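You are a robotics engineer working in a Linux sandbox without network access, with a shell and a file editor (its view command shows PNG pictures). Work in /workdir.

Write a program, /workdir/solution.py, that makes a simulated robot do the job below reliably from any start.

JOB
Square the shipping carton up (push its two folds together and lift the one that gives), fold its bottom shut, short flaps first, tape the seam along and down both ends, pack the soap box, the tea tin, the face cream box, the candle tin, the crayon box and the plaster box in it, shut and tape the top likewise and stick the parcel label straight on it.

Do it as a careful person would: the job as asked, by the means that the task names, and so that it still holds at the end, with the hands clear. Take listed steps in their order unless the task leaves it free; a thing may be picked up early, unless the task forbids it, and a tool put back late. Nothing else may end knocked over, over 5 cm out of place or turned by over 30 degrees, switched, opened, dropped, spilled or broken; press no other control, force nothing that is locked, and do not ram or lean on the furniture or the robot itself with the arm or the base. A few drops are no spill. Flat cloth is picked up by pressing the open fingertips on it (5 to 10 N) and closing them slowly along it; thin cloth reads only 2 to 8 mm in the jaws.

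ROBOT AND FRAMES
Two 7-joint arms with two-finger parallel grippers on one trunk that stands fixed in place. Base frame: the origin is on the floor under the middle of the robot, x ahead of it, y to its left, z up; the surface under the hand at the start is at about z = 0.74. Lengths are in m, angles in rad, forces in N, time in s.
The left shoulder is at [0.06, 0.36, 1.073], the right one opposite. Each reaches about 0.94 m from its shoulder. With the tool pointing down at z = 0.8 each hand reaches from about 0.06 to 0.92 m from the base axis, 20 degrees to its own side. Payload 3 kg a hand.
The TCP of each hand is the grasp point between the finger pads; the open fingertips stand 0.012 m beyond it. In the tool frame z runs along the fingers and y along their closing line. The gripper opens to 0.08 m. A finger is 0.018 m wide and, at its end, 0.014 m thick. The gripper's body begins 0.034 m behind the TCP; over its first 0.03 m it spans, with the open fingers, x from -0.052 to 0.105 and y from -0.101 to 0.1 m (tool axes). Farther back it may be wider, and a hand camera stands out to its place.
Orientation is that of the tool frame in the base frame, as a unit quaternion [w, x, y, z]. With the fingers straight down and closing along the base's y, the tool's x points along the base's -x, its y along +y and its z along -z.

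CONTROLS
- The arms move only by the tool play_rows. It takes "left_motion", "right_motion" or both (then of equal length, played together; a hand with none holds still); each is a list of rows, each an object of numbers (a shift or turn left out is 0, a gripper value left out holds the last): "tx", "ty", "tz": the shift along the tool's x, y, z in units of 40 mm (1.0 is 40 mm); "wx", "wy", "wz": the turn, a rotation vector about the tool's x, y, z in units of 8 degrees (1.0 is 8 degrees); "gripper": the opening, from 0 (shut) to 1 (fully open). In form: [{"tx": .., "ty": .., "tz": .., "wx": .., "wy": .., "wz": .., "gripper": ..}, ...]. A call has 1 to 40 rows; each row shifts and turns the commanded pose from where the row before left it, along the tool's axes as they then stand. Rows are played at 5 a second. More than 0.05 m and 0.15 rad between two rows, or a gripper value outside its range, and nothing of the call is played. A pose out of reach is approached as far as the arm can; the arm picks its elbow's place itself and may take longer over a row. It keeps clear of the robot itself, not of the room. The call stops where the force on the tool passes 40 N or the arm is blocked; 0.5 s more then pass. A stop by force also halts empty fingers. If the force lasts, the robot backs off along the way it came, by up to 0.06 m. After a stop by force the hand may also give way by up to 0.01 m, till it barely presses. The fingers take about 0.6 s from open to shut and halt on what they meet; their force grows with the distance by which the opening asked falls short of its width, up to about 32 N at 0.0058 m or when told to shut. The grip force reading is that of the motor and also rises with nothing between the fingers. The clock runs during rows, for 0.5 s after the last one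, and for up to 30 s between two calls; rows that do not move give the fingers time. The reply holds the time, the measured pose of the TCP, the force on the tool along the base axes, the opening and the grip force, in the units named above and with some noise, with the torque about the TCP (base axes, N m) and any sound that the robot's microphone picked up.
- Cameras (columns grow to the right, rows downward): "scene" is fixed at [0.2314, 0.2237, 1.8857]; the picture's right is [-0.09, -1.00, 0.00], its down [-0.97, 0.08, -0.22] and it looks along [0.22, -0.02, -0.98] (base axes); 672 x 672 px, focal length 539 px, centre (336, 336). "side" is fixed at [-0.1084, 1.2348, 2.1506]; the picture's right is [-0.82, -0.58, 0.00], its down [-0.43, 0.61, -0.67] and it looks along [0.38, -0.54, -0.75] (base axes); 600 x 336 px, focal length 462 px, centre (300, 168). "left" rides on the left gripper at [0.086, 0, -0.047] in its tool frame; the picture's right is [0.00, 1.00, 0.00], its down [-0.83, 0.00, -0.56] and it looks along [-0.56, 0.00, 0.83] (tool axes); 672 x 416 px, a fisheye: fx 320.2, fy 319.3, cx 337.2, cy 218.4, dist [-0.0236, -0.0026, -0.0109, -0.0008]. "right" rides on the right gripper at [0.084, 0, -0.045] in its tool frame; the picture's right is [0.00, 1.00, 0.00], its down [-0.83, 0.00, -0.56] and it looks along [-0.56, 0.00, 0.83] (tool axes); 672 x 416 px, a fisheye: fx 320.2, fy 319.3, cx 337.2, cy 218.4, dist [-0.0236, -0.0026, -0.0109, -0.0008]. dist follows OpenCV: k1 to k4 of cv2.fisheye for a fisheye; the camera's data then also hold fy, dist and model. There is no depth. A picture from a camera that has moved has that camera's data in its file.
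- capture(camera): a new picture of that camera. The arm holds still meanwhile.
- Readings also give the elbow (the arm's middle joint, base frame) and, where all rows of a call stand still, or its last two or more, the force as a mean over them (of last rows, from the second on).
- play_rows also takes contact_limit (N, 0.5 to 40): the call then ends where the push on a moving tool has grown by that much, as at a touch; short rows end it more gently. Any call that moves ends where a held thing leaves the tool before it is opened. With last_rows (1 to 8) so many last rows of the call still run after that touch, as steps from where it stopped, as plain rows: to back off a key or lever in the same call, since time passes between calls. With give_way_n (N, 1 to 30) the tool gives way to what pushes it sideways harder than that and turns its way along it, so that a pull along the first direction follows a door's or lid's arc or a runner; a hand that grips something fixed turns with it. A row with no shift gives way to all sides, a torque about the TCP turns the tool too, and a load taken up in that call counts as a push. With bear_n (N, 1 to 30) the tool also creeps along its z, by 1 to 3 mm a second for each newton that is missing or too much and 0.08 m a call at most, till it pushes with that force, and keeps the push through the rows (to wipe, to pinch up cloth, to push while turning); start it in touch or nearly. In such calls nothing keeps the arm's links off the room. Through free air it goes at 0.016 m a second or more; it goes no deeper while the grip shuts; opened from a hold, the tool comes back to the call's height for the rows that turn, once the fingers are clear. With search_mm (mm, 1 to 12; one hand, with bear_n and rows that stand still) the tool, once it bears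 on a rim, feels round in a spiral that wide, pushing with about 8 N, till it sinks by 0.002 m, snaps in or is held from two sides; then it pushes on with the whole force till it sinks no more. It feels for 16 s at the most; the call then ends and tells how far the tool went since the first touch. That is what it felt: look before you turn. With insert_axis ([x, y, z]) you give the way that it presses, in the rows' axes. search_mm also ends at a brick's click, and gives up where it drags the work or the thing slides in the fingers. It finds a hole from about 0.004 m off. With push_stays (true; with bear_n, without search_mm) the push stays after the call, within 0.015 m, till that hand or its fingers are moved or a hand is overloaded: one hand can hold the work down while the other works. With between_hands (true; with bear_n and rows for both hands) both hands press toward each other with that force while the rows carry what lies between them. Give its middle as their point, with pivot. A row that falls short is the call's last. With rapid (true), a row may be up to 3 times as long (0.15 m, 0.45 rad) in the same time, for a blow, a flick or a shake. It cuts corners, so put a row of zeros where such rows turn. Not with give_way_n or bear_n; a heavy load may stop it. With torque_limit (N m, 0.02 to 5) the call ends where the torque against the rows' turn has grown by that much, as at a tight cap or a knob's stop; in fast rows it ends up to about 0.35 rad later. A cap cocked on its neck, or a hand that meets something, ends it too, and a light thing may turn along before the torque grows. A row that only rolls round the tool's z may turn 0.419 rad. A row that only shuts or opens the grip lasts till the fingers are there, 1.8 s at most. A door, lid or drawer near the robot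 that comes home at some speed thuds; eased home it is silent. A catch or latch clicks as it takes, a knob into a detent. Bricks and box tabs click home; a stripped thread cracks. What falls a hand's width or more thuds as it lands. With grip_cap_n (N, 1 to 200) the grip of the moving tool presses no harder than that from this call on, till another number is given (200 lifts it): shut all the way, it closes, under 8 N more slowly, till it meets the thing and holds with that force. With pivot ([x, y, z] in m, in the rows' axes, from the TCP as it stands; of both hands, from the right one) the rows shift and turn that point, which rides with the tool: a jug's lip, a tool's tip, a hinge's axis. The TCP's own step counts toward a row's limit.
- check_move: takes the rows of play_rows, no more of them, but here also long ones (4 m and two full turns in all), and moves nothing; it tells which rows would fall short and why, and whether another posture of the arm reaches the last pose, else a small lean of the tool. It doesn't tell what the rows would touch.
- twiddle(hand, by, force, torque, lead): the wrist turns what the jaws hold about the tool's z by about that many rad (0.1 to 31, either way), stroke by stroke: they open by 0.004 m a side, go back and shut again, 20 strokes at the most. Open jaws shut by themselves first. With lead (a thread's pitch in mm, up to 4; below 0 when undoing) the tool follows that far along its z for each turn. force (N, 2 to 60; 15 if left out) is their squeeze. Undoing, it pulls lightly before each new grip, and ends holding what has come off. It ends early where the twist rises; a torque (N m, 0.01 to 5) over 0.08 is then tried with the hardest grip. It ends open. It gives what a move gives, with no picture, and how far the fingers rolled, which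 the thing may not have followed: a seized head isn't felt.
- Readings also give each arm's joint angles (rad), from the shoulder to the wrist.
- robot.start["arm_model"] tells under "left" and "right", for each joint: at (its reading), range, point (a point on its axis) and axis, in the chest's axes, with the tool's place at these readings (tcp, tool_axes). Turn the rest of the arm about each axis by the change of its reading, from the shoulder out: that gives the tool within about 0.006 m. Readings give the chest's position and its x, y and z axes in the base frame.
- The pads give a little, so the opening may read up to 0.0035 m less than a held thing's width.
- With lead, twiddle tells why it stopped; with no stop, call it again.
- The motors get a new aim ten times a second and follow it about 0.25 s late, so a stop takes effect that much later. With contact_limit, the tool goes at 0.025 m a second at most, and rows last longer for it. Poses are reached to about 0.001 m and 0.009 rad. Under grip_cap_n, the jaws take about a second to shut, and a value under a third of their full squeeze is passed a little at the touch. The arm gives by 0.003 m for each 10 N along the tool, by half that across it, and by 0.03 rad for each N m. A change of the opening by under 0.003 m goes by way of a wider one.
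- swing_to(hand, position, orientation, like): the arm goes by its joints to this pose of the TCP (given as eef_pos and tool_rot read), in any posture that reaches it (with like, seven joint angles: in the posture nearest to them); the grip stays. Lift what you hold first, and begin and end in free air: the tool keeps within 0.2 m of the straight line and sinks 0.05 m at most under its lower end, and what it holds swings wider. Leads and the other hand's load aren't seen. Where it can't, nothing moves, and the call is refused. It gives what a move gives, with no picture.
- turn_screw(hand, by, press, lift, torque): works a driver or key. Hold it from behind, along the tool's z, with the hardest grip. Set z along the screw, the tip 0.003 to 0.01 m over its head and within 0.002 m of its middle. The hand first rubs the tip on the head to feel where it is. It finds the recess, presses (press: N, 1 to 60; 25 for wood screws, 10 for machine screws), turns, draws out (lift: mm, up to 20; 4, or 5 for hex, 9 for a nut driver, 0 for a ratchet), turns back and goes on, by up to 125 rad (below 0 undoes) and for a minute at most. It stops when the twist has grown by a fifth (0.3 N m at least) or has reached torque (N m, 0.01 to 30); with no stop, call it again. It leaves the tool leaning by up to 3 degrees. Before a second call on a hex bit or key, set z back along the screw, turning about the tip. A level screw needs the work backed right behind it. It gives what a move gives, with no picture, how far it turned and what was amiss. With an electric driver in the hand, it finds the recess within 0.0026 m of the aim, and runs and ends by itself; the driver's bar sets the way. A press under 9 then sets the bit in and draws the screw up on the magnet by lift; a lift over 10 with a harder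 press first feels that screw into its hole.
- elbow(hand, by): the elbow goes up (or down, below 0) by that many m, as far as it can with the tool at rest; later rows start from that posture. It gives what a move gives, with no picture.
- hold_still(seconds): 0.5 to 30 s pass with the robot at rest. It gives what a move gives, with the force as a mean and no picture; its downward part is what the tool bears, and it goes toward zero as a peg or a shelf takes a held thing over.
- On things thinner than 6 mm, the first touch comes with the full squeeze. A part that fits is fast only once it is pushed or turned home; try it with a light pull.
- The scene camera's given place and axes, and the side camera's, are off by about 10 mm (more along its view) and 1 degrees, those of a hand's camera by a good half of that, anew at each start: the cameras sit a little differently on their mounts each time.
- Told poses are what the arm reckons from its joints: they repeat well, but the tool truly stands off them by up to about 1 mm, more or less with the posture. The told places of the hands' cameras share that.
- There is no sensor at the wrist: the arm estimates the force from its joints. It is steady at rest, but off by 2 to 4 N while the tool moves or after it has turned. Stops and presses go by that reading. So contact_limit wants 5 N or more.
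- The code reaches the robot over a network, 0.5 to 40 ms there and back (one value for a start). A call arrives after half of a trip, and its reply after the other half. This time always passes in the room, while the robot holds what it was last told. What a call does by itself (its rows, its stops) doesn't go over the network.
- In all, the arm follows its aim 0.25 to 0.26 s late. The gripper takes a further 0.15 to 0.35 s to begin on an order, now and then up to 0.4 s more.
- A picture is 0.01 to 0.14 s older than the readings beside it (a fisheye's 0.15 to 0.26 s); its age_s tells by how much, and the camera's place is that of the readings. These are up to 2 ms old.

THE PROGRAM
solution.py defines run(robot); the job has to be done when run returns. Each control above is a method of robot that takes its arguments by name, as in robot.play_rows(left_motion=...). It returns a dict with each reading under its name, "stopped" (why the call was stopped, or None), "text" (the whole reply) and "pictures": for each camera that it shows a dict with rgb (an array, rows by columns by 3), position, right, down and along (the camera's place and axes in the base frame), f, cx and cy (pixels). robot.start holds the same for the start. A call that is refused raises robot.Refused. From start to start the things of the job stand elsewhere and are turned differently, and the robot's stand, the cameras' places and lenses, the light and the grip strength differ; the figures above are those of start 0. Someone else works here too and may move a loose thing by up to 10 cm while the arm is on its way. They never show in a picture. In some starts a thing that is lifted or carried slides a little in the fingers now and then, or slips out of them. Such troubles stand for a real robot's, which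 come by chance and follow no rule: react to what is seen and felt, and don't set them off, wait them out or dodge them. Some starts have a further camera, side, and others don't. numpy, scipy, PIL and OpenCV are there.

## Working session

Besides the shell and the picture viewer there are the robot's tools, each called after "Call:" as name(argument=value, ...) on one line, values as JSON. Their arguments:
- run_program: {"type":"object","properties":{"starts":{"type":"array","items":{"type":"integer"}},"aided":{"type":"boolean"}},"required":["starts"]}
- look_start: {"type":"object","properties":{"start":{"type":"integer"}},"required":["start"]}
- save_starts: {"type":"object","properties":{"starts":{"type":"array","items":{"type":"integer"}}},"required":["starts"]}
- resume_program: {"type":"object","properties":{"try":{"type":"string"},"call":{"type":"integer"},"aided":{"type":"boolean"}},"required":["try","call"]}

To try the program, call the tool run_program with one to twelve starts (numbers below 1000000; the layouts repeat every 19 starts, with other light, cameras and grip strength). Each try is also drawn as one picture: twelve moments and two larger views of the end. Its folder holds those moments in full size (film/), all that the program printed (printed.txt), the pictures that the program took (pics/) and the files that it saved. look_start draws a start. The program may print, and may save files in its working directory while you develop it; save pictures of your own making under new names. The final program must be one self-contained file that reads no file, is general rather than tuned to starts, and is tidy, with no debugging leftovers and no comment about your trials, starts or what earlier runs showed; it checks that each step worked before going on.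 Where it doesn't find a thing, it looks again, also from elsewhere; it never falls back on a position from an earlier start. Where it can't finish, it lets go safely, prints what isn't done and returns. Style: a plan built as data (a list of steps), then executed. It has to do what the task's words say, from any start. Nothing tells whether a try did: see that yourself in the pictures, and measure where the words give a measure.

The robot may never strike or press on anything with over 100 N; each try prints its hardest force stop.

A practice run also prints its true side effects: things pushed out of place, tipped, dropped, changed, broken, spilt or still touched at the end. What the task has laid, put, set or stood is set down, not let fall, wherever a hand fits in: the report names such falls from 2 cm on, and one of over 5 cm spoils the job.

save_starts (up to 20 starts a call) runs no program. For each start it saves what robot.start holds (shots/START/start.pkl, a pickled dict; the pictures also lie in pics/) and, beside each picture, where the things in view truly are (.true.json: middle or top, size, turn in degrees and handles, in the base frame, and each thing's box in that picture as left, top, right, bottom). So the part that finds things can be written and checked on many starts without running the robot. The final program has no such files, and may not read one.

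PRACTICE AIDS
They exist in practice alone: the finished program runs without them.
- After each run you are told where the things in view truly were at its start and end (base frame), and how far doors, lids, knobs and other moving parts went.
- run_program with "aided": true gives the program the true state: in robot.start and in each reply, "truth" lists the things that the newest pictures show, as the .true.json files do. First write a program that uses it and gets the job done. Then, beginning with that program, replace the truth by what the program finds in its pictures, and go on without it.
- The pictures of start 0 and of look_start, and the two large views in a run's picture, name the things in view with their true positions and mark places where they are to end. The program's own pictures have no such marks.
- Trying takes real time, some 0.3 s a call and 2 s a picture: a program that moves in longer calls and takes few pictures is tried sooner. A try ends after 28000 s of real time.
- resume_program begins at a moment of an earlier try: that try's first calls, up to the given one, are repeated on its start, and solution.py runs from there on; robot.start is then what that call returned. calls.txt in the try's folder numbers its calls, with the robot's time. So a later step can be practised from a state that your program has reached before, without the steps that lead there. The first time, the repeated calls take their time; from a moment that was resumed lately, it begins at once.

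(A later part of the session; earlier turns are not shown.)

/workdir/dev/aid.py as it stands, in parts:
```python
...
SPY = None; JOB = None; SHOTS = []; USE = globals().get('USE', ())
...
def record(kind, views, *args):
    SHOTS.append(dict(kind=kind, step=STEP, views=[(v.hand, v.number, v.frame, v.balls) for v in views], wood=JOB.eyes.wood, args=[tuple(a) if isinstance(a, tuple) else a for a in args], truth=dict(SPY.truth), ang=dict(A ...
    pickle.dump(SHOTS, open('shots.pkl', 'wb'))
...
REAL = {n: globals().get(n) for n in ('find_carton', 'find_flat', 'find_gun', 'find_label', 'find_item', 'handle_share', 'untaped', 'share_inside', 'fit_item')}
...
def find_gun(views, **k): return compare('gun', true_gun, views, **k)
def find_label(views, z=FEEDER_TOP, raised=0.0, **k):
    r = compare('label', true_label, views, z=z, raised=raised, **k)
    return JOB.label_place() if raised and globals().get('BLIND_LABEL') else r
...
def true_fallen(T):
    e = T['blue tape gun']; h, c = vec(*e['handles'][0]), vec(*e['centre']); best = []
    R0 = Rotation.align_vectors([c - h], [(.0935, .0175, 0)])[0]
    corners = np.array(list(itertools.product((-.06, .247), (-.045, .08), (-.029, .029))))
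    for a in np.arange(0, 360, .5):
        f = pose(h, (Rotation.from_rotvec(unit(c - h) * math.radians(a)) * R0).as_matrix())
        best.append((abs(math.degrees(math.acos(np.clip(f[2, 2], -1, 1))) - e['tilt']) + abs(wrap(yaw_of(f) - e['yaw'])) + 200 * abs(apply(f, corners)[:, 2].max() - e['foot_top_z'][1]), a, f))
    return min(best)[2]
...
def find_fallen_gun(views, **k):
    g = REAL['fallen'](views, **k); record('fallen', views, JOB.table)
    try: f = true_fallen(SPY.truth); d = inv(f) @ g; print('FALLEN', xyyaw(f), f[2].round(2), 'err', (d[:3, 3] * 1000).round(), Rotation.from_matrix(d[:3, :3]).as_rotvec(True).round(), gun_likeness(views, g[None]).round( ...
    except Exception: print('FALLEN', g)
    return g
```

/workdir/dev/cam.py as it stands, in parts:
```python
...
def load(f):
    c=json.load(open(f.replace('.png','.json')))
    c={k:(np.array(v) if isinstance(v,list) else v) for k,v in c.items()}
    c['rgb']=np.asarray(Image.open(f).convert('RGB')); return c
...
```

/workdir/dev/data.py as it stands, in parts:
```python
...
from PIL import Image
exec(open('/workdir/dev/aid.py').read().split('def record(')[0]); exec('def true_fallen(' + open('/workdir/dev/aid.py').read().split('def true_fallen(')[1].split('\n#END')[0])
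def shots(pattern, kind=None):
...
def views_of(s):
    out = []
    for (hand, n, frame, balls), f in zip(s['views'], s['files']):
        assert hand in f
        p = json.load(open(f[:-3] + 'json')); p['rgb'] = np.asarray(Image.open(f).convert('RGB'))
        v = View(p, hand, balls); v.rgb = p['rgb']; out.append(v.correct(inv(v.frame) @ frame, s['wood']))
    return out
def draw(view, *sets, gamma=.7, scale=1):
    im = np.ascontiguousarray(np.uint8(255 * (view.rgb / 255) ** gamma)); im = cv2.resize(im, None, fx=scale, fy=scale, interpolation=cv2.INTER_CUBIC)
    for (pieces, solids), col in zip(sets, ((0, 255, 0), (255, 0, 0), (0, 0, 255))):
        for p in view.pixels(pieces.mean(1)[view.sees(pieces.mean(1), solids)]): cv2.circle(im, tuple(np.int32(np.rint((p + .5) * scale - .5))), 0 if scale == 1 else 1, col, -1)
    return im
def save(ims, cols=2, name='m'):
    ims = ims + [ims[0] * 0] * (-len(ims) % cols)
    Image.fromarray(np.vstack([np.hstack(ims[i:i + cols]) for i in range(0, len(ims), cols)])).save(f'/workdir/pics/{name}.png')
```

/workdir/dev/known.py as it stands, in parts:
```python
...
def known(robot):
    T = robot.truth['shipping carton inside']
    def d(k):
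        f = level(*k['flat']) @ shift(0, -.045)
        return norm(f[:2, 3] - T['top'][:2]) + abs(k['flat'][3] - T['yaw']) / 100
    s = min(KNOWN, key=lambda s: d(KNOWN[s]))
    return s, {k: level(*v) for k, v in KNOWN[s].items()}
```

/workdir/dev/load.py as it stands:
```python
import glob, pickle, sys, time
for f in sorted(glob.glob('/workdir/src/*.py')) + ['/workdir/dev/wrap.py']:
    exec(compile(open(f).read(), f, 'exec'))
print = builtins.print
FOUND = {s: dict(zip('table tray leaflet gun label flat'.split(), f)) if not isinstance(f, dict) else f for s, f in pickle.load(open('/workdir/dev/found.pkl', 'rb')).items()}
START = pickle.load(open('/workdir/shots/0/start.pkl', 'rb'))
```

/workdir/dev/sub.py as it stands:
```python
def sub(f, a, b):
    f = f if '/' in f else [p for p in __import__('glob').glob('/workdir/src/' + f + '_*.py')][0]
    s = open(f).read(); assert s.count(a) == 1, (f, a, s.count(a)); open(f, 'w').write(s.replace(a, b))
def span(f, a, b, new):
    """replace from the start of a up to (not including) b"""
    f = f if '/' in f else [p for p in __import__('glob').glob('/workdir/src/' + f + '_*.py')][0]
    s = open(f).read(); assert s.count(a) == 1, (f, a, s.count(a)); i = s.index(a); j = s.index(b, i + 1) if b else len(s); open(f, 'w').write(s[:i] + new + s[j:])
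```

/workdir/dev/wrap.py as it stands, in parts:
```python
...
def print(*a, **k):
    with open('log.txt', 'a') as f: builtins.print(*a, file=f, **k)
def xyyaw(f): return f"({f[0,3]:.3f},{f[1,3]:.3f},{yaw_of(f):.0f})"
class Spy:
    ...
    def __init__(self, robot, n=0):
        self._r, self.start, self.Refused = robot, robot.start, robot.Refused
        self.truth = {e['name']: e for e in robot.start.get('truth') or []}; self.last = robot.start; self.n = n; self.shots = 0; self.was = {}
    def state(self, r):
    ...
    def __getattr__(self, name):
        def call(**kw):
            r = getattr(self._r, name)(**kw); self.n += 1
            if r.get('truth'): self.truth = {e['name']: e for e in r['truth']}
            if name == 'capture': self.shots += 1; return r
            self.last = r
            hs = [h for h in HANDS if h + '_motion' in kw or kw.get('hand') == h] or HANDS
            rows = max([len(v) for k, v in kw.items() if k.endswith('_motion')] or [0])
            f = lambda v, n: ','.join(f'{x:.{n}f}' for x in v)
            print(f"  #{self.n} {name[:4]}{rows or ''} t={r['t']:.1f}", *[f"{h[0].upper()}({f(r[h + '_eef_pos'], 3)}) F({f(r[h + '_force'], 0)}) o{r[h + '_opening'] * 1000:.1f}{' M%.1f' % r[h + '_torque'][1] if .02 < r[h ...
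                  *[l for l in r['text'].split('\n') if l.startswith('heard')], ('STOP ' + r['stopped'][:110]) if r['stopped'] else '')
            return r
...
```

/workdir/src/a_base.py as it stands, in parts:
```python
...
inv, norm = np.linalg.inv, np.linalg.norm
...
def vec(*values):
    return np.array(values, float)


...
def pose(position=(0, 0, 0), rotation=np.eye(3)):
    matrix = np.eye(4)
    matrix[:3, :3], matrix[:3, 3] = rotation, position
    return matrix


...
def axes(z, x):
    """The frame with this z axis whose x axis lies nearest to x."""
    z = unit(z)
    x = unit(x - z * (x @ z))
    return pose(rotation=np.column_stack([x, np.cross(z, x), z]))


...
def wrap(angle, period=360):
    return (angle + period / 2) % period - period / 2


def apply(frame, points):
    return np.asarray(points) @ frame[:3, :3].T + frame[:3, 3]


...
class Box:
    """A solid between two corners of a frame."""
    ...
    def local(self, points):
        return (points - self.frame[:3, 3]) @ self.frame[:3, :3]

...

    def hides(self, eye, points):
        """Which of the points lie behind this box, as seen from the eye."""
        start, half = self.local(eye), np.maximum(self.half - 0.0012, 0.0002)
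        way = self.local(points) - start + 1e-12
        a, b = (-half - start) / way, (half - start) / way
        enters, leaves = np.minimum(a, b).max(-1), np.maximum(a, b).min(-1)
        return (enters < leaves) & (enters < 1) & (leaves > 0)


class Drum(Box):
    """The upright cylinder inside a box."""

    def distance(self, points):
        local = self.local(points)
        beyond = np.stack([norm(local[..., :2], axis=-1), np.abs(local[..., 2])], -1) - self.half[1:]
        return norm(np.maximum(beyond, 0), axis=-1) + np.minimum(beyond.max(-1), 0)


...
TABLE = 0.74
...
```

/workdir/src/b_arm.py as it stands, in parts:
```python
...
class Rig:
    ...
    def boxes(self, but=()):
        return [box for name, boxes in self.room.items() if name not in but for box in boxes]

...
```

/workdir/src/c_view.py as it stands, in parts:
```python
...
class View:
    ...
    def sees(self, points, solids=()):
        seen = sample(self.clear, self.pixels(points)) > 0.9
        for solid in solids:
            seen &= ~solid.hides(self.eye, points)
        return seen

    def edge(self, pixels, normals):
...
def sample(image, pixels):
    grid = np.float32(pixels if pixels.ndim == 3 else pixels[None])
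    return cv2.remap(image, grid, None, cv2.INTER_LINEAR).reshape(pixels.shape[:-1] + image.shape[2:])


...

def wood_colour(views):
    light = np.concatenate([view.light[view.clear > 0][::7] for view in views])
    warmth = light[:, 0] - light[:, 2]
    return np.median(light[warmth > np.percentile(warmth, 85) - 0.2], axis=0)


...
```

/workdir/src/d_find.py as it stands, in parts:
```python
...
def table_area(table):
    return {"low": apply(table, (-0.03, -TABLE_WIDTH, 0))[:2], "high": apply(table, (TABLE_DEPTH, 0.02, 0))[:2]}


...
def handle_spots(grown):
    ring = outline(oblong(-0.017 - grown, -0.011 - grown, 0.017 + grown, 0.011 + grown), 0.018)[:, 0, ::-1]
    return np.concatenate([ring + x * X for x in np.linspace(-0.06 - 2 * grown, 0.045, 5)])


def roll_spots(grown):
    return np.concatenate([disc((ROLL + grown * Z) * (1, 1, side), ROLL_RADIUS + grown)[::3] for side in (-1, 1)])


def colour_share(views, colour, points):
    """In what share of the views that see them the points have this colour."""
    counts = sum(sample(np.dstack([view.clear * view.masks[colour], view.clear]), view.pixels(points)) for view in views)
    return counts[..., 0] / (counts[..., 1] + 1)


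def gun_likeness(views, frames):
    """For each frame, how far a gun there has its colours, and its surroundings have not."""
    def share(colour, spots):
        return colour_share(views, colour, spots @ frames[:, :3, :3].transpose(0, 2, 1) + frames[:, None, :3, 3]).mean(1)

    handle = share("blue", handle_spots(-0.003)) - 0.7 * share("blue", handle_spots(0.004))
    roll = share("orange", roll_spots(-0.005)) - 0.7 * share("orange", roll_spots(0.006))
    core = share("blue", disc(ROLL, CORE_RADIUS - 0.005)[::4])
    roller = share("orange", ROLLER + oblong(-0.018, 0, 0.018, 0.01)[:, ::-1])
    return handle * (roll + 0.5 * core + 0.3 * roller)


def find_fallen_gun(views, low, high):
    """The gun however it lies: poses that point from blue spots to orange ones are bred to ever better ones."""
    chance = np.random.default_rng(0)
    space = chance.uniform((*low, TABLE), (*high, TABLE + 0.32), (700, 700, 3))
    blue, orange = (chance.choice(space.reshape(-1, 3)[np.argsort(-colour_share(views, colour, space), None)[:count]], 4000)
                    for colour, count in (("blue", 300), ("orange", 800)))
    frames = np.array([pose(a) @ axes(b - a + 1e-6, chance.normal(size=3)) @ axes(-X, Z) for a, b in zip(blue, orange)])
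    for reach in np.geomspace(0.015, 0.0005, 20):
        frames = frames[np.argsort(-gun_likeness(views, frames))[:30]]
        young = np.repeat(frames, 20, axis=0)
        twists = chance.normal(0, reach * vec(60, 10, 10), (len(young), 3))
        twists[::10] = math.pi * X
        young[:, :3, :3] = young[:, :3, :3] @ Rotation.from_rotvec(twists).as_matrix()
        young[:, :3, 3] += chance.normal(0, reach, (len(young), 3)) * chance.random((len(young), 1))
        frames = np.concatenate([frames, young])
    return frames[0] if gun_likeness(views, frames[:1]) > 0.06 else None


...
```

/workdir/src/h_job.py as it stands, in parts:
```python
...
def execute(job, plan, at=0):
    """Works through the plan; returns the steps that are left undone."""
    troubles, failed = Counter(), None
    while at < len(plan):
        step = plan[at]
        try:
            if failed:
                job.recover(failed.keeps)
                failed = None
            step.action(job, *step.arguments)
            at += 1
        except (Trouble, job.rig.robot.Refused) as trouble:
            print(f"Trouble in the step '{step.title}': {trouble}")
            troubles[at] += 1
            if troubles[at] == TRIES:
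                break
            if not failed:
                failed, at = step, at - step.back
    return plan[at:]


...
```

Call:
run_program(starts=[46,47,48,49], aided=true)

```text
start 46: the program ran to its end; ended at 417 s after 255 calls; force stops 0; side effects: parcel label is still touched; picture: runs/067_start46/film.png
truly, at the start (base frame, m): shipping carton middle [0.512, 0.142, 0.742], turned -85.0 degrees; soap box middle [0.451, 0.469, 0.758], turned 17.0 degrees; shipping carton inside top [0.468, 0.138, 0.828], turned -85.0 degrees; tea tin middle [0.548, 0.493, 0.765], turned 34.0 degrees; face cream box middle [0.645, 0.516, 0.765], turned 10.0 degrees; candle tin middle [0.471, 0.385, 0.761], turned -21.0 degrees; crayon box middle [0.568, 0.409, 0.754], turned 12.0 degrees; plaster box middle [0.665, 0.433, 0.757], turned 18.0 degrees; parcel label middle [0.589, -0.378, 0.815], turned -85.0 degrees; shipping carton back top flap middle [0.62, -0.019, 0.752], turned to 0.0 degrees (shut 90.0, open 0.0); shipping carton back wall middle [0.527, -0.027, 0.752], turned to 178.0 degrees (shut 90.0, open 0.0); carton leaflet middle [0.864, 0.066, 0.873], turned -94.0 degrees; blue tape gun middle [0.546, -0.216, 0.769], turned 2.0 degrees; shipping carton front top flap middle [0.606, 0.15, 0.742], turned to 0.0 degrees (shut 90.0, open 0.0); shipping carton left bottom flap middle [0.42, 0.169, 0.749], turned to 0.0 degrees (shut 90.0, open 0.0); picking tray middle [0.558, 0.451, 0.747], turned 14.0 degrees
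truly, at the end (base frame, m): shipping carton middle [0.417, 0.236, 0.876], turned -166.0 degrees; soap box middle [0.451, 0.469, 0.758], turned 17.0 degrees; shipping carton inside top [0.438, 0.152, 0.921], turned -166.0 degrees; tea tin middle [0.548, 0.493, 0.765], turned 34.0 degrees; face cream box middle [0.645, 0.516, 0.765], turned 10.0 degrees; candle tin middle [0.471, 0.385, 0.761], turned -21.0 degrees; crayon box middle [0.568, 0.409, 0.754], turned 12.0 degrees; plaster box middle [0.665, 0.433, 0.757], turned 18.0 degrees; parcel label middle [0.512, -0.385, 0.92], turned -85.0 degrees; shipping carton front bottom flap middle [0.417, 0.236, 0.97], turned to 0.1 degrees (shut 90.0, open 0.0); label feeder middle [0.615, -0.376, 0.777], turned -85.0 degrees; shipping carton left bottom flap middle [0.548, 0.179, 0.966], turned to 0.0 degrees (shut 90.0, open 0.0); shipping carton right bottom flap middle [0.312, 0.121, 0.966], turned to 0.0 degrees (shut 90.0, open 0.0); shipping carton back bottom flap middle [0.444, 0.064, 0.97], turned to -0.7 degrees (shut 90.0, open 0.0); shipping carton left wall middle [0.548, 0.179, 0.876], turned to 84.6 degrees (shut 90.0, open 0.0); shipping carton right wall middle [0.312, 0.121, 0.876], turned to 84.6 degrees (shut 90.0, open 0.0)
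truly, parts that move: shipping carton back top flap turns from 90 (shut) to 0 (open) degrees: 0 at the start, -0.1 to 0.1 on the way, -0.1 at the end; shipping carton back wall turns from 90 (shut) to 0 (open) degrees: 178 at the start, 45 to 178 on the way, 95.4 at the end; shipping carton front top flap turns from 90 (shut) to 0 (open) degrees: 0 at the start, 0 to 0.5 on the way, 0.5 at the end; shipping carton left bottom flap turns from 90 (shut) to 0 (open) degrees: 0 at the start, 0 to 0 on the way, 0 at the end; shipping carton back bottom flap turns from 90 (shut) to 0 (open) degrees: 0 at the start, -0.9 to 0 on the way, -0.7 at the end; shipping carton left wall turns from 90 (shut) to 0 (open) degrees: 2 at the start, 2 to 135.1 on the way, 84.6 at the end; shipping carton front bottom flap turns from 90 (shut) to 0 (open) degrees: 0 at the start, 0 to 0.1 on the way, 0.1 at the end; shipping carton left top flap turns from 90 (shut) to 0 (open) degrees: 0 at the start, 0 to 0 on the way, 0 at the end
trouble 5 #88 once:2560>drop_gun:2549 the tape gun does not lie in its place
trouble 6 #221 once:2560>drop_gun:2545 the tape gun does not lie in its place
trouble 7 #231 once:2560>drop_gun:2545 the tape gun does not lie in its place
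flaws [] left 0

start 47: the program ran to its end; ended at 375 s after 239 calls; force stops 1, the hardest at 40 N; side effects: parcel label is still touched; picture: runs/067_start47/film.png
truly, at the start (base frame, m): shipping carton middle [0.456, 0.243, 0.742], turned -77.0 degrees; soap box middle [0.59, 0.54, 0.758], turned 12.0 degrees; shipping carton inside top [0.413, 0.233, 0.828], turned -77.0 degrees; tea tin middle [0.689, 0.556, 0.765], turned 29.0 degrees; face cream box middle [0.788, 0.572, 0.765], turned 5.0 degrees; candle tin middle [0.604, 0.455, 0.761], turned -26.0 degrees; crayon box middle [0.703, 0.471, 0.754], turned 7.0 degrees; plaster box middle [0.802, 0.487, 0.757], turned 13.0 degrees; parcel label middle [0.528, -0.365, 0.815], turned -91.0 degrees; shipping carton back wall middle [0.494, 0.078, 0.752], turned to 178.0 degrees (shut 90.0, open 0.0); shipping carton back bottom flap middle [0.403, 0.057, 0.752], turned to 0.0 degrees (shut 90.0, open 0.0); shipping carton back top flap middle [0.586, 0.099, 0.752], turned to 0.0 degrees (shut 90.0, open 0.0); shipping carton front bottom flap middle [0.365, 0.222, 0.742], turned to 0.0 degrees (shut 90.0, open 0.0); shipping carton left wall middle [0.448, 0.278, 0.749], turned to 2.0 degrees (shut 90.0, open 0.0); shipping carton front top flap middle [0.548, 0.264, 0.742], turned to 0.0 degrees (shut 90.0, open 0.0); shipping carton left bottom flap middle [0.361, 0.257, 0.749], turned to 0.0 degrees (shut 90.0, open 0.0)
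truly, at the end (base frame, m): shipping carton middle [0.365, 0.251, 0.876], turned -163.0 degrees; soap box middle [0.59, 0.54, 0.758], turned 12.0 degrees; shipping carton inside top [0.391, 0.168, 0.921], turned -163.0 degrees; tea tin middle [0.689, 0.556, 0.765], turned 29.0 degrees; face cream box middle [0.788, 0.572, 0.765], turned 5.0 degrees; candle tin middle [0.604, 0.455, 0.761], turned -26.0 degrees; crayon box middle [0.703, 0.471, 0.754], turned 7.0 degrees; plaster box middle [0.802, 0.487, 0.757], turned 13.0 degrees; parcel label middle [0.449, -0.363, 0.922], turned -91.0 degrees; shipping carton front bottom flap middle [0.365, 0.251, 0.97], turned to 0.1 degrees (shut 90.0, open 0.0); label feeder middle [0.554, -0.366, 0.777], turned -91.0 degrees; shipping carton left bottom flap middle [0.497, 0.201, 0.966], turned to 0.0 degrees (shut 90.0, open 0.0); shipping carton right bottom flap middle [0.264, 0.13, 0.966], turned to 0.0 degrees (shut 90.0, open 0.0); shipping carton back bottom flap middle [0.396, 0.08, 0.97], turned to -0.7 degrees (shut 90.0, open 0.0); shipping carton left wall middle [0.497, 0.201, 0.876], turned to 82.6 degrees (shut 90.0, open 0.0); shipping carton right wall middle [0.264, 0.129, 0.876], turned to 82.6 degrees (shut 90.0, open 0.0)
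truly, parts that move: shipping carton back wall turns from 90 (shut) to 0 (open) degrees: 178 at the start, 45 to 178 on the way, 97.4 at the end; shipping carton back bottom flap turns from 90 (shut) to 0 (open) degrees: 0 at the start, -1.1 to 0.1 on the way, -0.7 at the end; shipping carton back top flap turns from 90 (shut) to 0 (open) degrees: 0 at the start, 0 to 0.8 on the way, 0.8 at the end; shipping carton front bottom flap turns from 90 (shut) to 0 (open) degrees: 0 at the start, 0 to 0.1 on the way, 0.1 at the end; shipping carton left wall turns from 90 (shut) to 0 (open) degrees: 2 at the start, 2 to 135 on the way, 82.6 at the end; shipping carton front top flap turns from 90 (shut) to 0 (open) degrees: 0 at the start, 0 to 0.2 on the way, 0.2 at the end; shipping carton left bottom flap turns from 90 (shut) to 0 (open) degrees: 0 at the start, 0 to 0 on the way, 0 at the end; shipping carton left top flap turns from 90 (shut) to 0 (open) degrees: 0 at the start, 0 to 0 on the way, 0 at the end
trouble 5 #88 once:2560>drop_gun:2549 the tape gun does not lie in its place
trouble 6 #205 once:2560>drop_gun:2545 the tape gun does not lie in its place
trouble 7 #215 once:2560>drop_gun:2545 the tape gun does not lie in its place
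flaws [] left 0

start 48: the program ran to its end; ended at 395 s after 248 calls; force stops 0; side effects: parcel label is still touched; picture: runs/067_start48/film.png
truly, at the start (base frame, m): shipping carton middle [0.53, 0.096, 0.742], turned -68.0 degrees; soap box middle [0.579, 0.421, 0.758], turned 17.0 degrees; shipping carton inside top [0.488, 0.079, 0.828], turned -68.0 degrees; tea tin middle [0.676, 0.446, 0.765], turned 34.0 degrees; face cream box middle [0.773, 0.47, 0.765], turned 10.0 degrees; candle tin middle [0.6, 0.338, 0.761], turned -21.0 degrees; crayon box middle [0.697, 0.362, 0.754], turned 12.0 degrees; plaster box middle [0.794, 0.387, 0.757], turned 18.0 degrees; parcel label middle [0.575, -0.427, 0.815], turned -89.0 degrees; shipping carton back bottom flap middle [0.507, -0.097, 0.752], turned to 0.0 degrees (shut 90.0, open 0.0); shipping carton back wall middle [0.594, -0.062, 0.752], turned to 178.0 degrees (shut 90.0, open 0.0); shipping carton front bottom flap middle [0.443, 0.06, 0.742], turned to 0.0 degrees (shut 90.0, open 0.0); shipping carton left bottom flap middle [0.433, 0.094, 0.749], turned to 0.0 degrees (shut 90.0, open 0.0); shipping carton left wall middle [0.517, 0.128, 0.749], turned to 2.0 degrees (shut 90.0, open 0.0); shipping carton back top flap middle [0.681, -0.026, 0.752], turned to 0.0 degrees (shut 90.0, open 0.0); blue tape gun middle [0.566, -0.269, 0.769], turned 2.0 degrees
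truly, at the end (base frame, m): shipping carton middle [0.431, 0.193, 0.876], turned -168.0 degrees; soap box middle [0.579, 0.421, 0.758], turned 17.0 degrees; shipping carton inside top [0.448, 0.108, 0.921], turned -168.0 degrees; tea tin middle [0.676, 0.446, 0.765], turned 34.0 degrees; face cream box middle [0.773, 0.47, 0.765], turned 10.0 degrees; candle tin middle [0.6, 0.338, 0.761], turned -21.0 degrees; crayon box middle [0.697, 0.362, 0.754], turned 12.0 degrees; plaster box middle [0.794, 0.387, 0.757], turned 18.0 degrees; parcel label middle [0.498, -0.428, 0.919], turned -89.0 degrees; shipping carton front bottom flap middle [0.431, 0.192, 0.97], turned to 0.1 degrees (shut 90.0, open 0.0); label feeder middle [0.601, -0.426, 0.777], turned -89.0 degrees; shipping carton left bottom flap middle [0.558, 0.13, 0.966], turned to 0.0 degrees (shut 90.0, open 0.0); shipping carton right bottom flap middle [0.319, 0.082, 0.966], turned to 0.0 degrees (shut 90.0, open 0.0); shipping carton back bottom flap middle [0.446, 0.019, 0.97], turned to -0.8 degrees (shut 90.0, open 0.0); shipping carton left wall middle [0.558, 0.13, 0.876], turned to 83.0 degrees (shut 90.0, open 0.0); shipping carton right wall middle [0.319, 0.081, 0.876], turned to 83.0 degrees (shut 90.0, open 0.0)
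truly, parts that move: shipping carton back bottom flap turns from 90 (shut) to 0 (open) degrees: 0 at the start, -1.3 to 0.3 on the way, -0.8 at the end; shipping carton back wall turns from 90 (shut) to 0 (open) degrees: 178 at the start, 45 to 178 on the way, 97 at the end; shipping carton front bottom flap turns from 90 (shut) to 0 (open) degrees: 0 at the start, 0 to 0.1 on the way, 0.1 at the end; shipping carton left bottom flap turns from 90 (shut) to 0 (open) degrees: 0 at the start, 0 to 0 on the way, 0 at the end; shipping carton left wall turns from 90 (shut) to 0 (open) degrees: 2 at the start, 2 to 135.1 on the way, 83 at the end; shipping carton back top flap turns from 90 (shut) to 0 (open) degrees: 0 at the start, 0 to 0.3 on the way, 0.3 at the end; shipping carton left top flap turns from 90 (shut) to 0 (open) degrees: 0 at the start, 0 to 0 on the way, 0 at the end; shipping carton front top flap turns from 90 (shut) to 0 (open) degrees: 0 at the start, 0 to 0.5 on the way, 0.5 at the end
trouble 5 #88 once:2560>drop_gun:2548 stopped in row 9 (right hand): the held thing left the tool; the comma
trouble 6 #99 once:2560>drop_gun:2545 the tape gun does not lie in its place
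trouble 7 #224 once:2560>drop_gun:2545 the tape gun does not lie in its place
flaws [] left 0

start 49: the program ran to its end; ended at 473 s after 297 calls; force stops 0; side effects: parcel label is still touched; picture: runs/067_start49/film.png
truly, at the start (base frame, m): shipping carton middle [0.617, 0.268, 0.742], turned -90.0 degrees; soap box middle [0.74, 0.682, 0.758], turned -112.0 degrees; shipping carton inside top [0.573, 0.268, 0.828], turned -90.0 degrees; tea tin middle [0.698, 0.591, 0.765], turned -95.0 degrees; face cream box middle [0.656, 0.5, 0.765], turned -119.0 degrees; candle tin middle [0.662, 0.718, 0.761], turned -150.0 degrees; crayon box middle [0.62, 0.627, 0.754], turned -117.0 degrees; plaster box middle [0.578, 0.537, 0.757], turned -111.0 degrees; parcel label middle [0.598, -0.27, 0.815], turned -105.0 degrees; shipping carton back bottom flap middle [0.524, 0.097, 0.752], turned to 0.0 degrees (shut 90.0, open 0.0); shipping carton right bottom flap middle [0.529, 0.062, 0.745], turned to -0.0 degrees (shut 90.0, open 0.0); shipping carton back wall middle [0.618, 0.098, 0.752], turned to 178.0 degrees (shut 90.0, open 0.0); blue tape gun middle [0.578, -0.094, 0.769], turned -2.0 degrees; shipping carton front bottom flap middle [0.523, 0.267, 0.742], turned to 0.0 degrees (shut 90.0, open 0.0); shipping carton back top flap middle [0.712, 0.099, 0.752], turned to 0.0 degrees (shut 90.0, open 0.0); shipping carton left bottom flap middle [0.527, 0.302, 0.749], turned to 0.0 degrees (shut 90.0, open 0.0)
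truly, at the end (base frame, m): shipping carton middle [0.481, 0.19, 0.876], turned -177.0 degrees; soap box middle [0.74, 0.682, 0.758], turned -112.0 degrees; shipping carton inside top [0.485, 0.103, 0.921], turned -177.0 degrees; tea tin middle [0.698, 0.591, 0.765], turned -95.0 degrees; face cream box middle [0.656, 0.5, 0.765], turned -119.0 degrees; candle tin middle [0.662, 0.718, 0.761], turned -150.0 degrees; crayon box middle [0.62, 0.627, 0.754], turned -117.0 degrees; plaster box middle [0.578, 0.537, 0.757], turned -111.0 degrees; parcel label middle [0.524, -0.249, 0.919], turned -104.0 degrees; shipping carton front bottom flap middle [0.481, 0.19, 0.97], turned to 0.1 degrees (shut 90.0, open 0.0); label feeder middle [0.623, -0.276, 0.777], turned -105.0 degrees; shipping carton right bottom flap middle [0.359, 0.097, 0.966], turned to 0.0 degrees (shut 90.0, open 0.0); shipping carton back bottom flap middle [0.48, 0.015, 0.97], turned to -1.1 degrees (shut 90.0, open 0.0); shipping carton back wall middle [0.48, 0.016, 0.876], turned to 93.5 degrees (shut 90.0, open 0.0); shipping carton left bottom flap middle [0.602, 0.109, 0.966], turned to 0.0 degrees (shut 90.0, open 0.0); shipping carton right wall middle [0.359, 0.096, 0.876], turned to 86.5 degrees (shut 90.0, open 0.0)
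truly, parts that move: shipping carton back bottom flap turns from 90 (shut) to 0 (open) degrees: 0 at the start, -1.1 to 0 on the way, -1.1 at the end; shipping carton right bottom flap turns from 90 (shut) to 0 (open) degrees: -0 at the start, -0 to -0 on the way, 0 at the end; shipping carton back wall turns from 90 (shut) to 0 (open) degrees: 178 at the start, 45 to 178 on the way, 93.5 at the end; shipping carton front bottom flap turns from 90 (shut) to 0 (open) degrees: 0 at the start, 0 to 0.1 on the way, 0.1 at the end; shipping carton back top flap turns from 90 (shut) to 0 (open) degrees: 0 at the start, 0 to 0.3 on the way, 0.3 at the end; shipping carton left bottom flap turns from 90 (shut) to 0 (open) degrees: 0 at the start, 0 to 0 on the way, 0 at the end; shipping carton left wall turns from 90 (shut) to 0 (open) degrees: 2 at the start, 2 to 107.2 on the way, 86.5 at the end; shipping carton left top flap turns from 90 (shut) to 0 (open) degrees: 0 at the start, 0 to 0 on the way, 0 at the end
trouble 6 #119 once:2560>drop_gun:2549 the tape gun does not lie in its place
trouble 7 #270 once:2560>drop_gun:2545 the tape gun does not lie in its place
flaws [] left 0
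```

```bash
cd /workdir; for s in 46 47 48 49; do echo "-- $s"; awk '/^== 5/{k=1} k' runs/067_start$s/log.txt | grep -E "^==|FALLEN|^GUN|Trouble|STOP|bluet=|LABEL|parcel" | sed -e 's/\([^0-9]\)0\.\([0-9]\)/\1.\2/g; s/  */ /g; s/Trouble in the step//' | cut -c1-150; done
```

```text
-- 46
== 5 drop 0 (call 74, cpu 31, 09:42)
GUN (.455,-.235,2) err [2. 1.] 0
 #83 play1 t=150.3 R(.574,-.079,1.058) F(1,-2,-2) o80.1 | lw=85 C=417,236,876,-166,90 bluet=692,111,767,-74,39 heard: thud 
GUN False
 'drop 0': the tape gun does not lie in its place
FALLEN [[-.1952 -.0549 .9792 .4765]
FALLEN [[-.2117 -.099 .9723 .4812]
 'drop 0': the hand does not get round the fallen tape gun
FALLEN [[-.2153 -.1307 .9678 .484 ]
FALLEN [[-.0955 .0819 .9921 .4782]
 'drop 0': the hand does not get round the fallen tape gun
FALLEN [[-.2171 -.082 .9727 .4837]
FALLEN [[-.0852 .1237 .9886 .4785]
 'drop 0': the hand does not get round the fallen tape gun
== 5 drop 0 (call 218, cpu 90, 09:49)
== 6 drop 1 (call 218, cpu 90, 09:49)
GUN False
 'drop 1': the tape gun does not lie in its place
== 6 drop 1 (call 228, cpu 94, 09:49)
== 7 drop 2 (call 228, cpu 94, 09:49)
GUN False
 'drop 2': the tape gun does not lie in its place
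== 7 drop 2 (call 238, cpu 98, 09:50)
== 8 label (call 238, cpu 98, 09:50)
LABEL (.591,-.378,5) err [ 2. -0.] 0
 #246 play8 t=409.8 R(.548,-.382,.839) F(-3,2,-3) o30.3 | parcel=590,-378,823,-85,0 
 #249 play1 t=412.0 R(.549,-.382,.840) F(2,0,3) o.3 | parcel@r=0,28,37 
 #252 play13 t=416.3 R(.485,-.387,.964) F(-2,2,-5) o.3 | parcel@r=0,-7,51 
-- 47
== 5 drop 0 (call 74, cpu 33, 09:42)
GUN (.403,-.201,-8) err [ 1. -1.] 0
GUN False
 'drop 0': the tape gun does not lie in its place
FALLEN [[-.2379 -.0667 .969 .4366]
FALLEN [[-.115 -.0225 .9931 .432 ]
 #127 play9 t=209.4 L(.440,.290,1.171) F(-2,2,2) o39.7 R(.416,-.541,1.056) F(-1,3,2) o77.4 | STOP stopped in row 7 (right hand): the force on the tool
 'drop 0': stopped in row 7 (right hand): the force on the tool passed its limit at 40 N (the readings are from after the stop); the commanded pose is
FALLEN [[-.0994 -.015 .9949 .4326]
FALLEN [[-.094 -.1683 .9812 .4342]
 'drop 0': the right arm finds no clear way
 #171 play5 t=278.2 L(.502,.498,1.140) F(0,2,2) o59.8 R(.521,.049,1.139) F(1,1,-0) o77.4 | bluet=451,60,761,30,176 
FALLEN [[-.0997 .0311 .9945 .4325]
FALLEN [[-.0992 -.04 .9943 .4325]
 'drop 0': the right arm finds no clear way
== 5 drop 0 (call 202, cpu 93, 09:48)
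== 6 drop 1 (call 202, cpu 93, 09:48)
GUN False
 'drop 1': the tape gun does not lie in its place
== 6 drop 1 (call 212, cpu 96, 09:48)
== 7 drop 2 (call 212, cpu 96, 09:48)
GUN False
 'drop 2': the tape gun does not lie in its place
== 7 drop 2 (call 222, cpu 100, 09:49)
== 8 label (call 222, cpu 100, 09:49)
LABEL (.528,-.365,-1) err [ 0. -0.] 0
 #230 play8 t=367.7 R(.486,-.364,.838) F(-0,2,0) o29.4 | parcel=529,-365,823,-91,0 
 #233 play1 t=369.9 R(.488,-.364,.839) F(5,1,6) o.3 | parcel@r=0,29,36 
 #236 play13 t=374.1 R(.422,-.363,.964) F(-0,2,1) o.3 | parcel@r=-0,-7,49 
-- 48
== 5 drop 0 (call 74, cpu 31, 09:42)
GUN (.474,-.289,2) err [ 1. -0.] 0
 #82 play1 t=144.3 R(.483,-.289,.789) F(0,2,1) o44.9 | bluet=443,-290,769,2,0 
 #87 play9 t=152.7 R(.574,-.136,1.058) F(1,-1,1) o.0 | lw=83 C=431,193,876,-168,90 bluet=469,-17,761,19,176 heard: thud STOP stopped in row 9 (right h
 'drop 0': stopped in row 9 (right hand): the held thing left the tool; the commanded pose is now the measured one
== 5 drop 0 (call 96, cpu 35, 09:43)
== 6 drop 1 (call 96, cpu 35, 09:43)
GUN False
 'drop 1': the tape gun does not lie in its place
FALLEN [[-.1966 -.0654 .9783 .4751]
FALLEN [[-.0625 -.412 .909 .4822]
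 #140 play2 t=234.3 R(.458,-.595,.918) F(-1,3,0) o77.0 | STOP stopped in row 2 (right hand): the force on the tool changed by as much as was asked; th
 'drop 1': the hand does not get round the fallen tape gun
FALLEN [[-.0538 -.0812 .9952 .4797]
FALLEN [[-.0499 -.0433 .9978 .4796]
 'drop 1': the right arm finds no clear way
FALLEN [[-.0716 -.0683 .9951 .4799]
FALLEN [[-.1915 .2344 .9531 .47 ]
 'drop 1': the hand does not get round the fallen tape gun
== 6 drop 1 (call 221, cpu 93, 09:48)
== 7 drop 2 (call 221, cpu 93, 09:48)
GUN False
 'drop 2': the tape gun does not lie in its place
== 7 drop 2 (call 231, cpu 97, 09:49)
== 8 label (call 231, cpu 97, 09:49)
LABEL (.575,-.428,1) err [-0. -1.] 0
 #239 play8 t=387.5 R(.532,-.429,.838) F(-4,-1,2) o30.2 | parcel=576,-427,822,-89,0 
 #242 play1 t=389.8 R(.535,-.429,.840) F(2,-0,6) o.4 | parcel@r=1,28,23 
 #243 hold t=390.8 L(.408,.264,1.137) F(-1,0,1) o69.9 R(.534,-.429,.840) F(2,-1,4) o.4 | parcel@r=2,21,2 
 #245 play13 t=394.0 R(.469,-.430,.964) F(-2,-1,-2) o.4 | parcel@r=1,-7,53 
-- 49
== 5 drop 0 (call 82, cpu 35, 09:43)
GUN (.486,-.108,-2) err [2. 0.] 0
 #98 play1 t=170.1 R(.580,-.090,.994) F(-0,-0,-1) o79.9 | bluet=475,-100,769,-13,0 
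GUN (.476,-.100,-13) err [1. 0.] 0
== 6 drop 1 (call 103, cpu 39, 09:43)
GUN (.477,-.100,-13) err [2. 0.] 0
GUN False
 'drop 1': the tape gun does not lie in its place
FALLEN [[-.2505 .1933 .9486 .4822]
FALLEN [[-.1202 .1621 .9794 .4759]
 'drop 1': the hand does not get round the fallen tape gun
FALLEN [[-.2158 -.1255 .9683 .4843]
FALLEN [[-.1091 .1422 .9838 .476 ]
 'drop 1': the hand does not get round the fallen tape gun
FALLEN [[-.211 -.0999 .9724 .479 ]
FALLEN [[-.1091 .106 .9884 .4753]
 'drop 1': the hand does not get round the fallen tape gun
== 6 drop 1 (call 265, cpu 104, 09:51)
== 7 drop 2 (call 265, cpu 104, 09:51)
GUN False
 'drop 2': the tape gun does not lie in its place
== 7 drop 2 (call 277, cpu 109, 09:51)
== 8 label (call 277, cpu 109, 09:51)
LABEL (.599,-.270,-15) err [ 1. -0.] 0
 #288 play8 t=465.7 R(.557,-.259,.838) F(-2,1,1) o30.3 | parcel=599,-270,822,-105,0 
 #291 play1 t=467.9 R(.559,-.259,.841) F(4,-1,10) o.3 | parcel@r=1,29,41 
 #294 play13 t=472.0 R(.496,-.243,.964) F(0,-2,0) o.3 | parcel@r=1,-6,53 
```

```bash
cd /workdir && python3 - <<'E'
exec(open('dev/sub.py').read())
sub('d', '''def find_fallen_gun(views, low, high):
    """The gun however it lies: poses that point from blue spots to orange ones are bred to ever better ones."""
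    chance = np.random.default_rng(0)
''', '''def find_fallen_gun(views, low, high):
    """The gun however it lies: poses that point from blue spots to orange ones are bred to ever better ones."""
    chance, low = np.random.default_rng(0), low + (0, 0.07)  # clear of the rack, which has the same colours
''')
sub('d', '''        frames = np.concatenate([frames, young])
''', '''        frames = np.concatenate([frames, young[young[:, 1, 3] > low[1]]])
''')
sub('dev/aid.py', "f = true_fallen(SPY.truth); d =", "f = true_fallen(SPY.known); d =")
sub('dev/aid.py', "    except Exception: print('FALLEN', g)", "    except Exception: print('FALLEN', g is not None and (xyyaw(g), g[2].round(2)))")
sub('dev/wrap.py', "            if name == 'capture': self.shots", "            self.known.update(self.truth)\n            if name == 'capture': self.shots")
sub('dev/wrap.py', "self.was = {}", "self.was = {}; self.known = {}")
E
cat > /tmp/t.py <<'E'
exec(open('/workdir/dev/data.py').read())
ims=[]; P = np.concatenate([handle_spots(0), roll_spots(0)])[:, None].repeat(2, 1)
for n in (46, 47, 48, 49):
    for s in list(shots(f'067_start{n}', 'fallen'))[2:3]:
        V = views_of(s); area = table_area(s['args'][0]); g = find_fallen_gun(V, **area)
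        print(s['name'], len(V), g is not None and (xyyaw(g), g[2].round(2), gun_likeness(V, g[None])))
        c = apply(g, (.1, 0, 0))
        best = sorted(V, key=lambda v: norm(v.eye - c) + 1 - v.sees(apply(g, P[:, 0])).mean())[:2]
        ims += [draw(x, (apply(g, P), []), scale=2)[::2, ::2] for x in best]
save(ims)
E
python3 /tmp/t.py
```

```text
067_46:20 step 5 10 ('(0.695,0.109,-76)', array([0.12, 0.61, 0.79, 0.76]), array([0.2138], dtype=float32))
067_47:20 step 5 10 ('(0.278,-0.471,-15)', array([-0.31,  0.53, -0.79,  0.89]), array([0.092], dtype=float32))
067_48:21 step 6 10 ('(0.482,-0.524,94)', array([0.56, 0.01, 0.83, 0.93]), array([0.1129], dtype=float32))
067_49:22 step 6 10 ('(0.762,0.306,-108)', array([ 0.39, -0.64, -0.67,  0.77]), array([0.1552], dtype=float32))
```

View /workdir/pics/m.png

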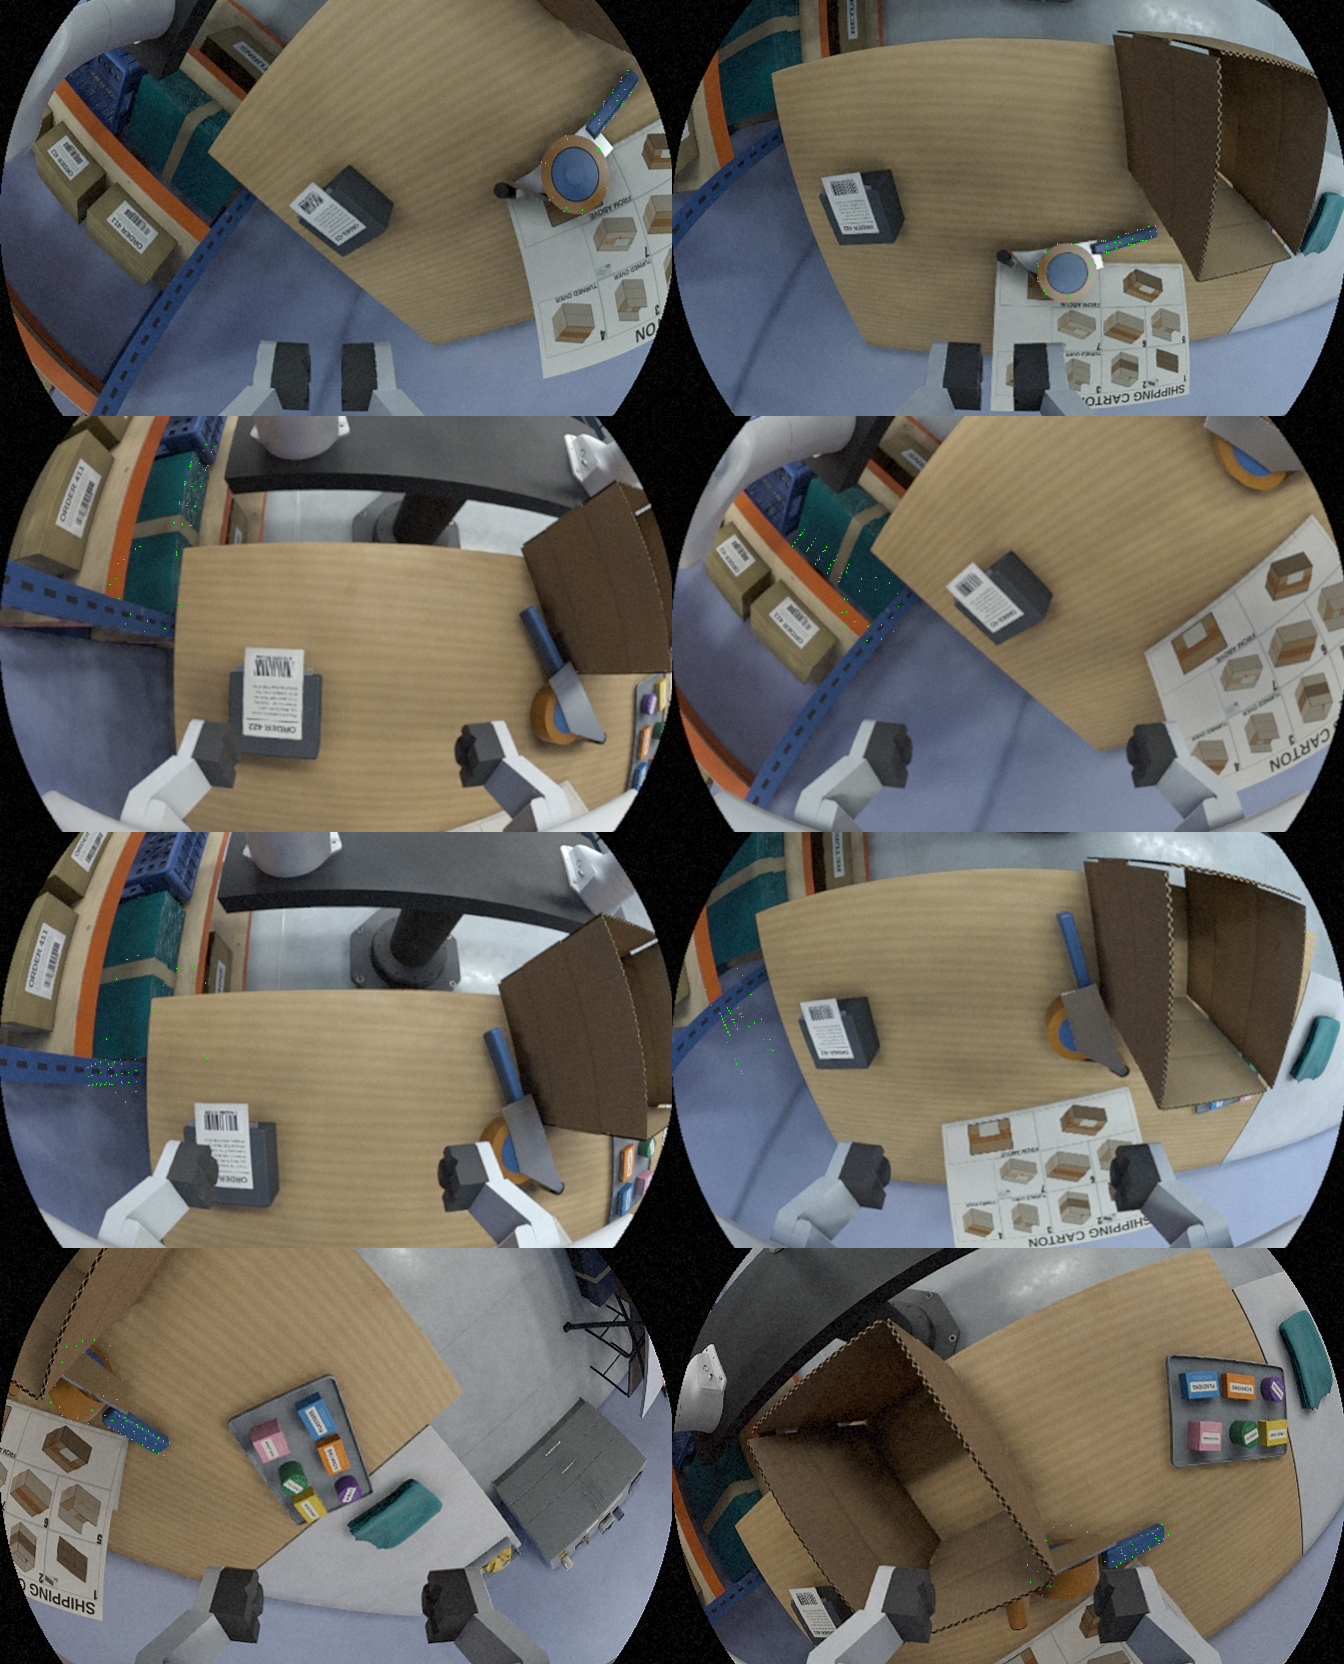

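```bash
cd /workdir && python3 - <<'E'
exec(open('dev/sub.py').read())
span('a', '''    def hides(self''', '''class Drum''', '''    def entry(self, eye, points):
        """At what share of the way from the eye to each point this box begins; infinite if it is missed."""
        start, half = self.local(eye), np.maximum(self.half - 0.0012, 0.0002)
        way = self.local(points) - start + 1e-12
        a, b = (-half - start) / way, (half - start) / way
        enters, leaves = np.minimum(a, b).max(-1), np.maximum(a, b).min(-1)
        return np.where((enters < leaves) & (leaves > 0), enters, np.inf)


''')
sub('c', "            seen &= ~solid.hides(self.eye, points)\n        return seen\n", '''            seen &= solid.entry(self.eye, points) >= 1
        return seen

    def depths(self, solids):
        """For each pixel, how far off the first of these solids is; 0 if there is none to be seen."""
        rays = self.rays(np.dstack(np.indices(self.clear.shape)[::-1])[1::2, 1::2])
        depths = np.nan_to_num(np.min([solid.entry(self.eye, self.eye + rays) for solid in solids], axis=0), posinf=0)
        return cv2.resize(np.float32(depths), self.clear.shape[::-1], interpolation=cv2.INTER_NEAREST) * self.clear
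''')
sub('c', '''def wood_colour(views):''', '''class Space:
    """The colours in the space before known solids, as several views show them."""

    def __init__(self, views, solids):
        self.views, self.depths = views, [view.depths(solids) for view in views]

    def colour(self, name, points):
        """In what share of the views that see them the points have this colour."""
        coloured, seen = 0, 1
        for view, depths in zip(self.views, self.depths):
            pixels = view.pixels(points)
            shows = sample(depths, pixels) > 0.95 * norm(points - view.eye, axis=-1)
            coloured, seen = coloured + shows * sample(view.masks[name], pixels), seen + shows
        return coloured / seen


def wood_colour(views):''')
span('d', '''def colour_share(''', '''    handle = share("blue"''', '''def gun_likeness(space, frames):
    """For each frame, how far a gun there has its colours, and its surroundings have not."""
    def share(colour, spots):
        return space.colour(colour, spots @ frames[:, :3, :3].transpose(0, 2, 1) + frames[:, None, :3, 3]).mean(1)

''')
span('d', '''def find_fallen_gun(''', '''def find_label(''', '''def find_fallen_gun(space, low, high):
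    """The gun however it lies: poses that point from blue spots to orange ones are bred to ever better ones."""
    chance = np.random.default_rng(0)
    spots = chance.uniform((*low, TABLE), (*high, TABLE + 0.3), (700, 700, 3))
    blue, orange = (spots.reshape(-1, 3)[np.argsort(-space.colour(colour, spots), None)[chance.choice(count, 4000)]]
                    for colour, count in (("blue", 300), ("orange", 800)))
    frames = np.array([pose(a) @ axes(b - a + 1e-6, chance.normal(size=3)) @ axes(-X, Z) for a, b in zip(blue, orange)])
    for reach in np.geomspace(0.015, 0.0005, 20):
        frames = frames[np.argsort(-gun_likeness(space, frames))[:30]]
        young = np.repeat(frames, 20, axis=0)
        twists = chance.normal(0, reach * vec(60, 10, 10), (len(young), 3))
        twists[::10] = math.pi * X
        young[:, :3, :3] = young[:, :3, :3] @ Rotation.from_rotvec(twists).as_matrix()
        young[:, :3, 3] += chance.normal(0, reach, (len(young), 3)) * chance.random((len(young), 1))
        frames = np.concatenate([frames, young])
    return frames[0] if gun_likeness(space, frames[:1]) > 0.06 else None


''')
span('dev/aid.py', "def find_fallen_gun(views", "    return g", '''def find_fallen_gun(space, **k):
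    g = REAL['fallen'](space, **k); record('fallen', space.views, JOB.table, [(b.frame, b.half) for b in JOB.rig.boxes(but=("gun", "items", "rack", "shelf", "stand"))], SPY.known.get('blue tape gun'))
    try: f = true_fallen(SPY.known); d = inv(f) @ g; print('FALLEN', xyyaw(f), f[2].round(2), 'err', (d[:3, 3] * 1000).round(), Rotation.from_matrix(d[:3, :3]).as_rotvec(True).round(), gun_likeness(space, g[None]).round(2))
    except Exception: print('FALLEN', g is not None and (xyyaw(g), g[2].round(2)))
''')
E
grep -n "hides" src/*.py dev/aid.py dev/data.py
cat > /tmp/t.py <<'E'
exec(open('/workdir/dev/data.py').read())
ims=[]; P = np.concatenate([handle_spots(0), roll_spots(0)])[:, None].repeat(2, 1)
for n in (46, 47, 48, 49):
    st = pickle.loads(pickle.load(open(f'runs/067_start{n}/states.pkl', 'rb'))[5][2])
    solids = [Box(f, -h, h) for k, bs in st['room'].items() if k in ('table', 'carton', 'leaflet', 'feeder') for f, h, d in bs]
    for s in list(shots(f'067_start{n}', 'fallen'))[0:4:2]:
        t = time.time(); V = views_of(s); area = table_area(s['args'][0]); sp = Space(V, solids); g = find_fallen_gun(sp, **area)
        print(s['name'], len(V), g is not None and (xyyaw(g), g[2].round(2), gun_likeness(sp, g[None])), round(time.time() - t))
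E
python3 /tmp/t.py
```

```text
067_46:17 step 5 10 ('(0.694,0.108,-76)', array([0.13, 0.53, 0.84, 0.76]), array([0.2836])) 7
067_46:20 step 5 10 ('(0.694,0.110,-76)', array([0.12, 0.6 , 0.79, 0.77]), array([0.263])) 8
067_47:17 step 5 10 ('(0.451,0.053,34)', array([ 0.  ,  0.41, -0.91,  0.78]), array([0.1277])) 7
067_47:20 step 5 10 ('(0.594,0.708,-91)', array([ 0.33,  0.94, -0.04,  0.84]), array([0.077])) 8
067_48:18 step 6 10 ('(0.470,-0.017,19)', array([ 0.03, -0.08, -1.  ,  0.77]), array([0.1855])) 7
067_48:21 step 6 10 ('(0.470,-0.017,19)', array([ 0.02, -0.08, -1.  ,  0.78]), array([0.1746])) 7
067_49:19 step 6 10 ('(0.752,0.306,-106)', array([ 0.35, -0.68, -0.64,  0.78]), array([0.2126])) 7
067_49:22 step 6 10 ('(0.760,0.307,-108)', array([ 0.38, -0.64, -0.67,  0.77]), array([0.2323])) 7
```

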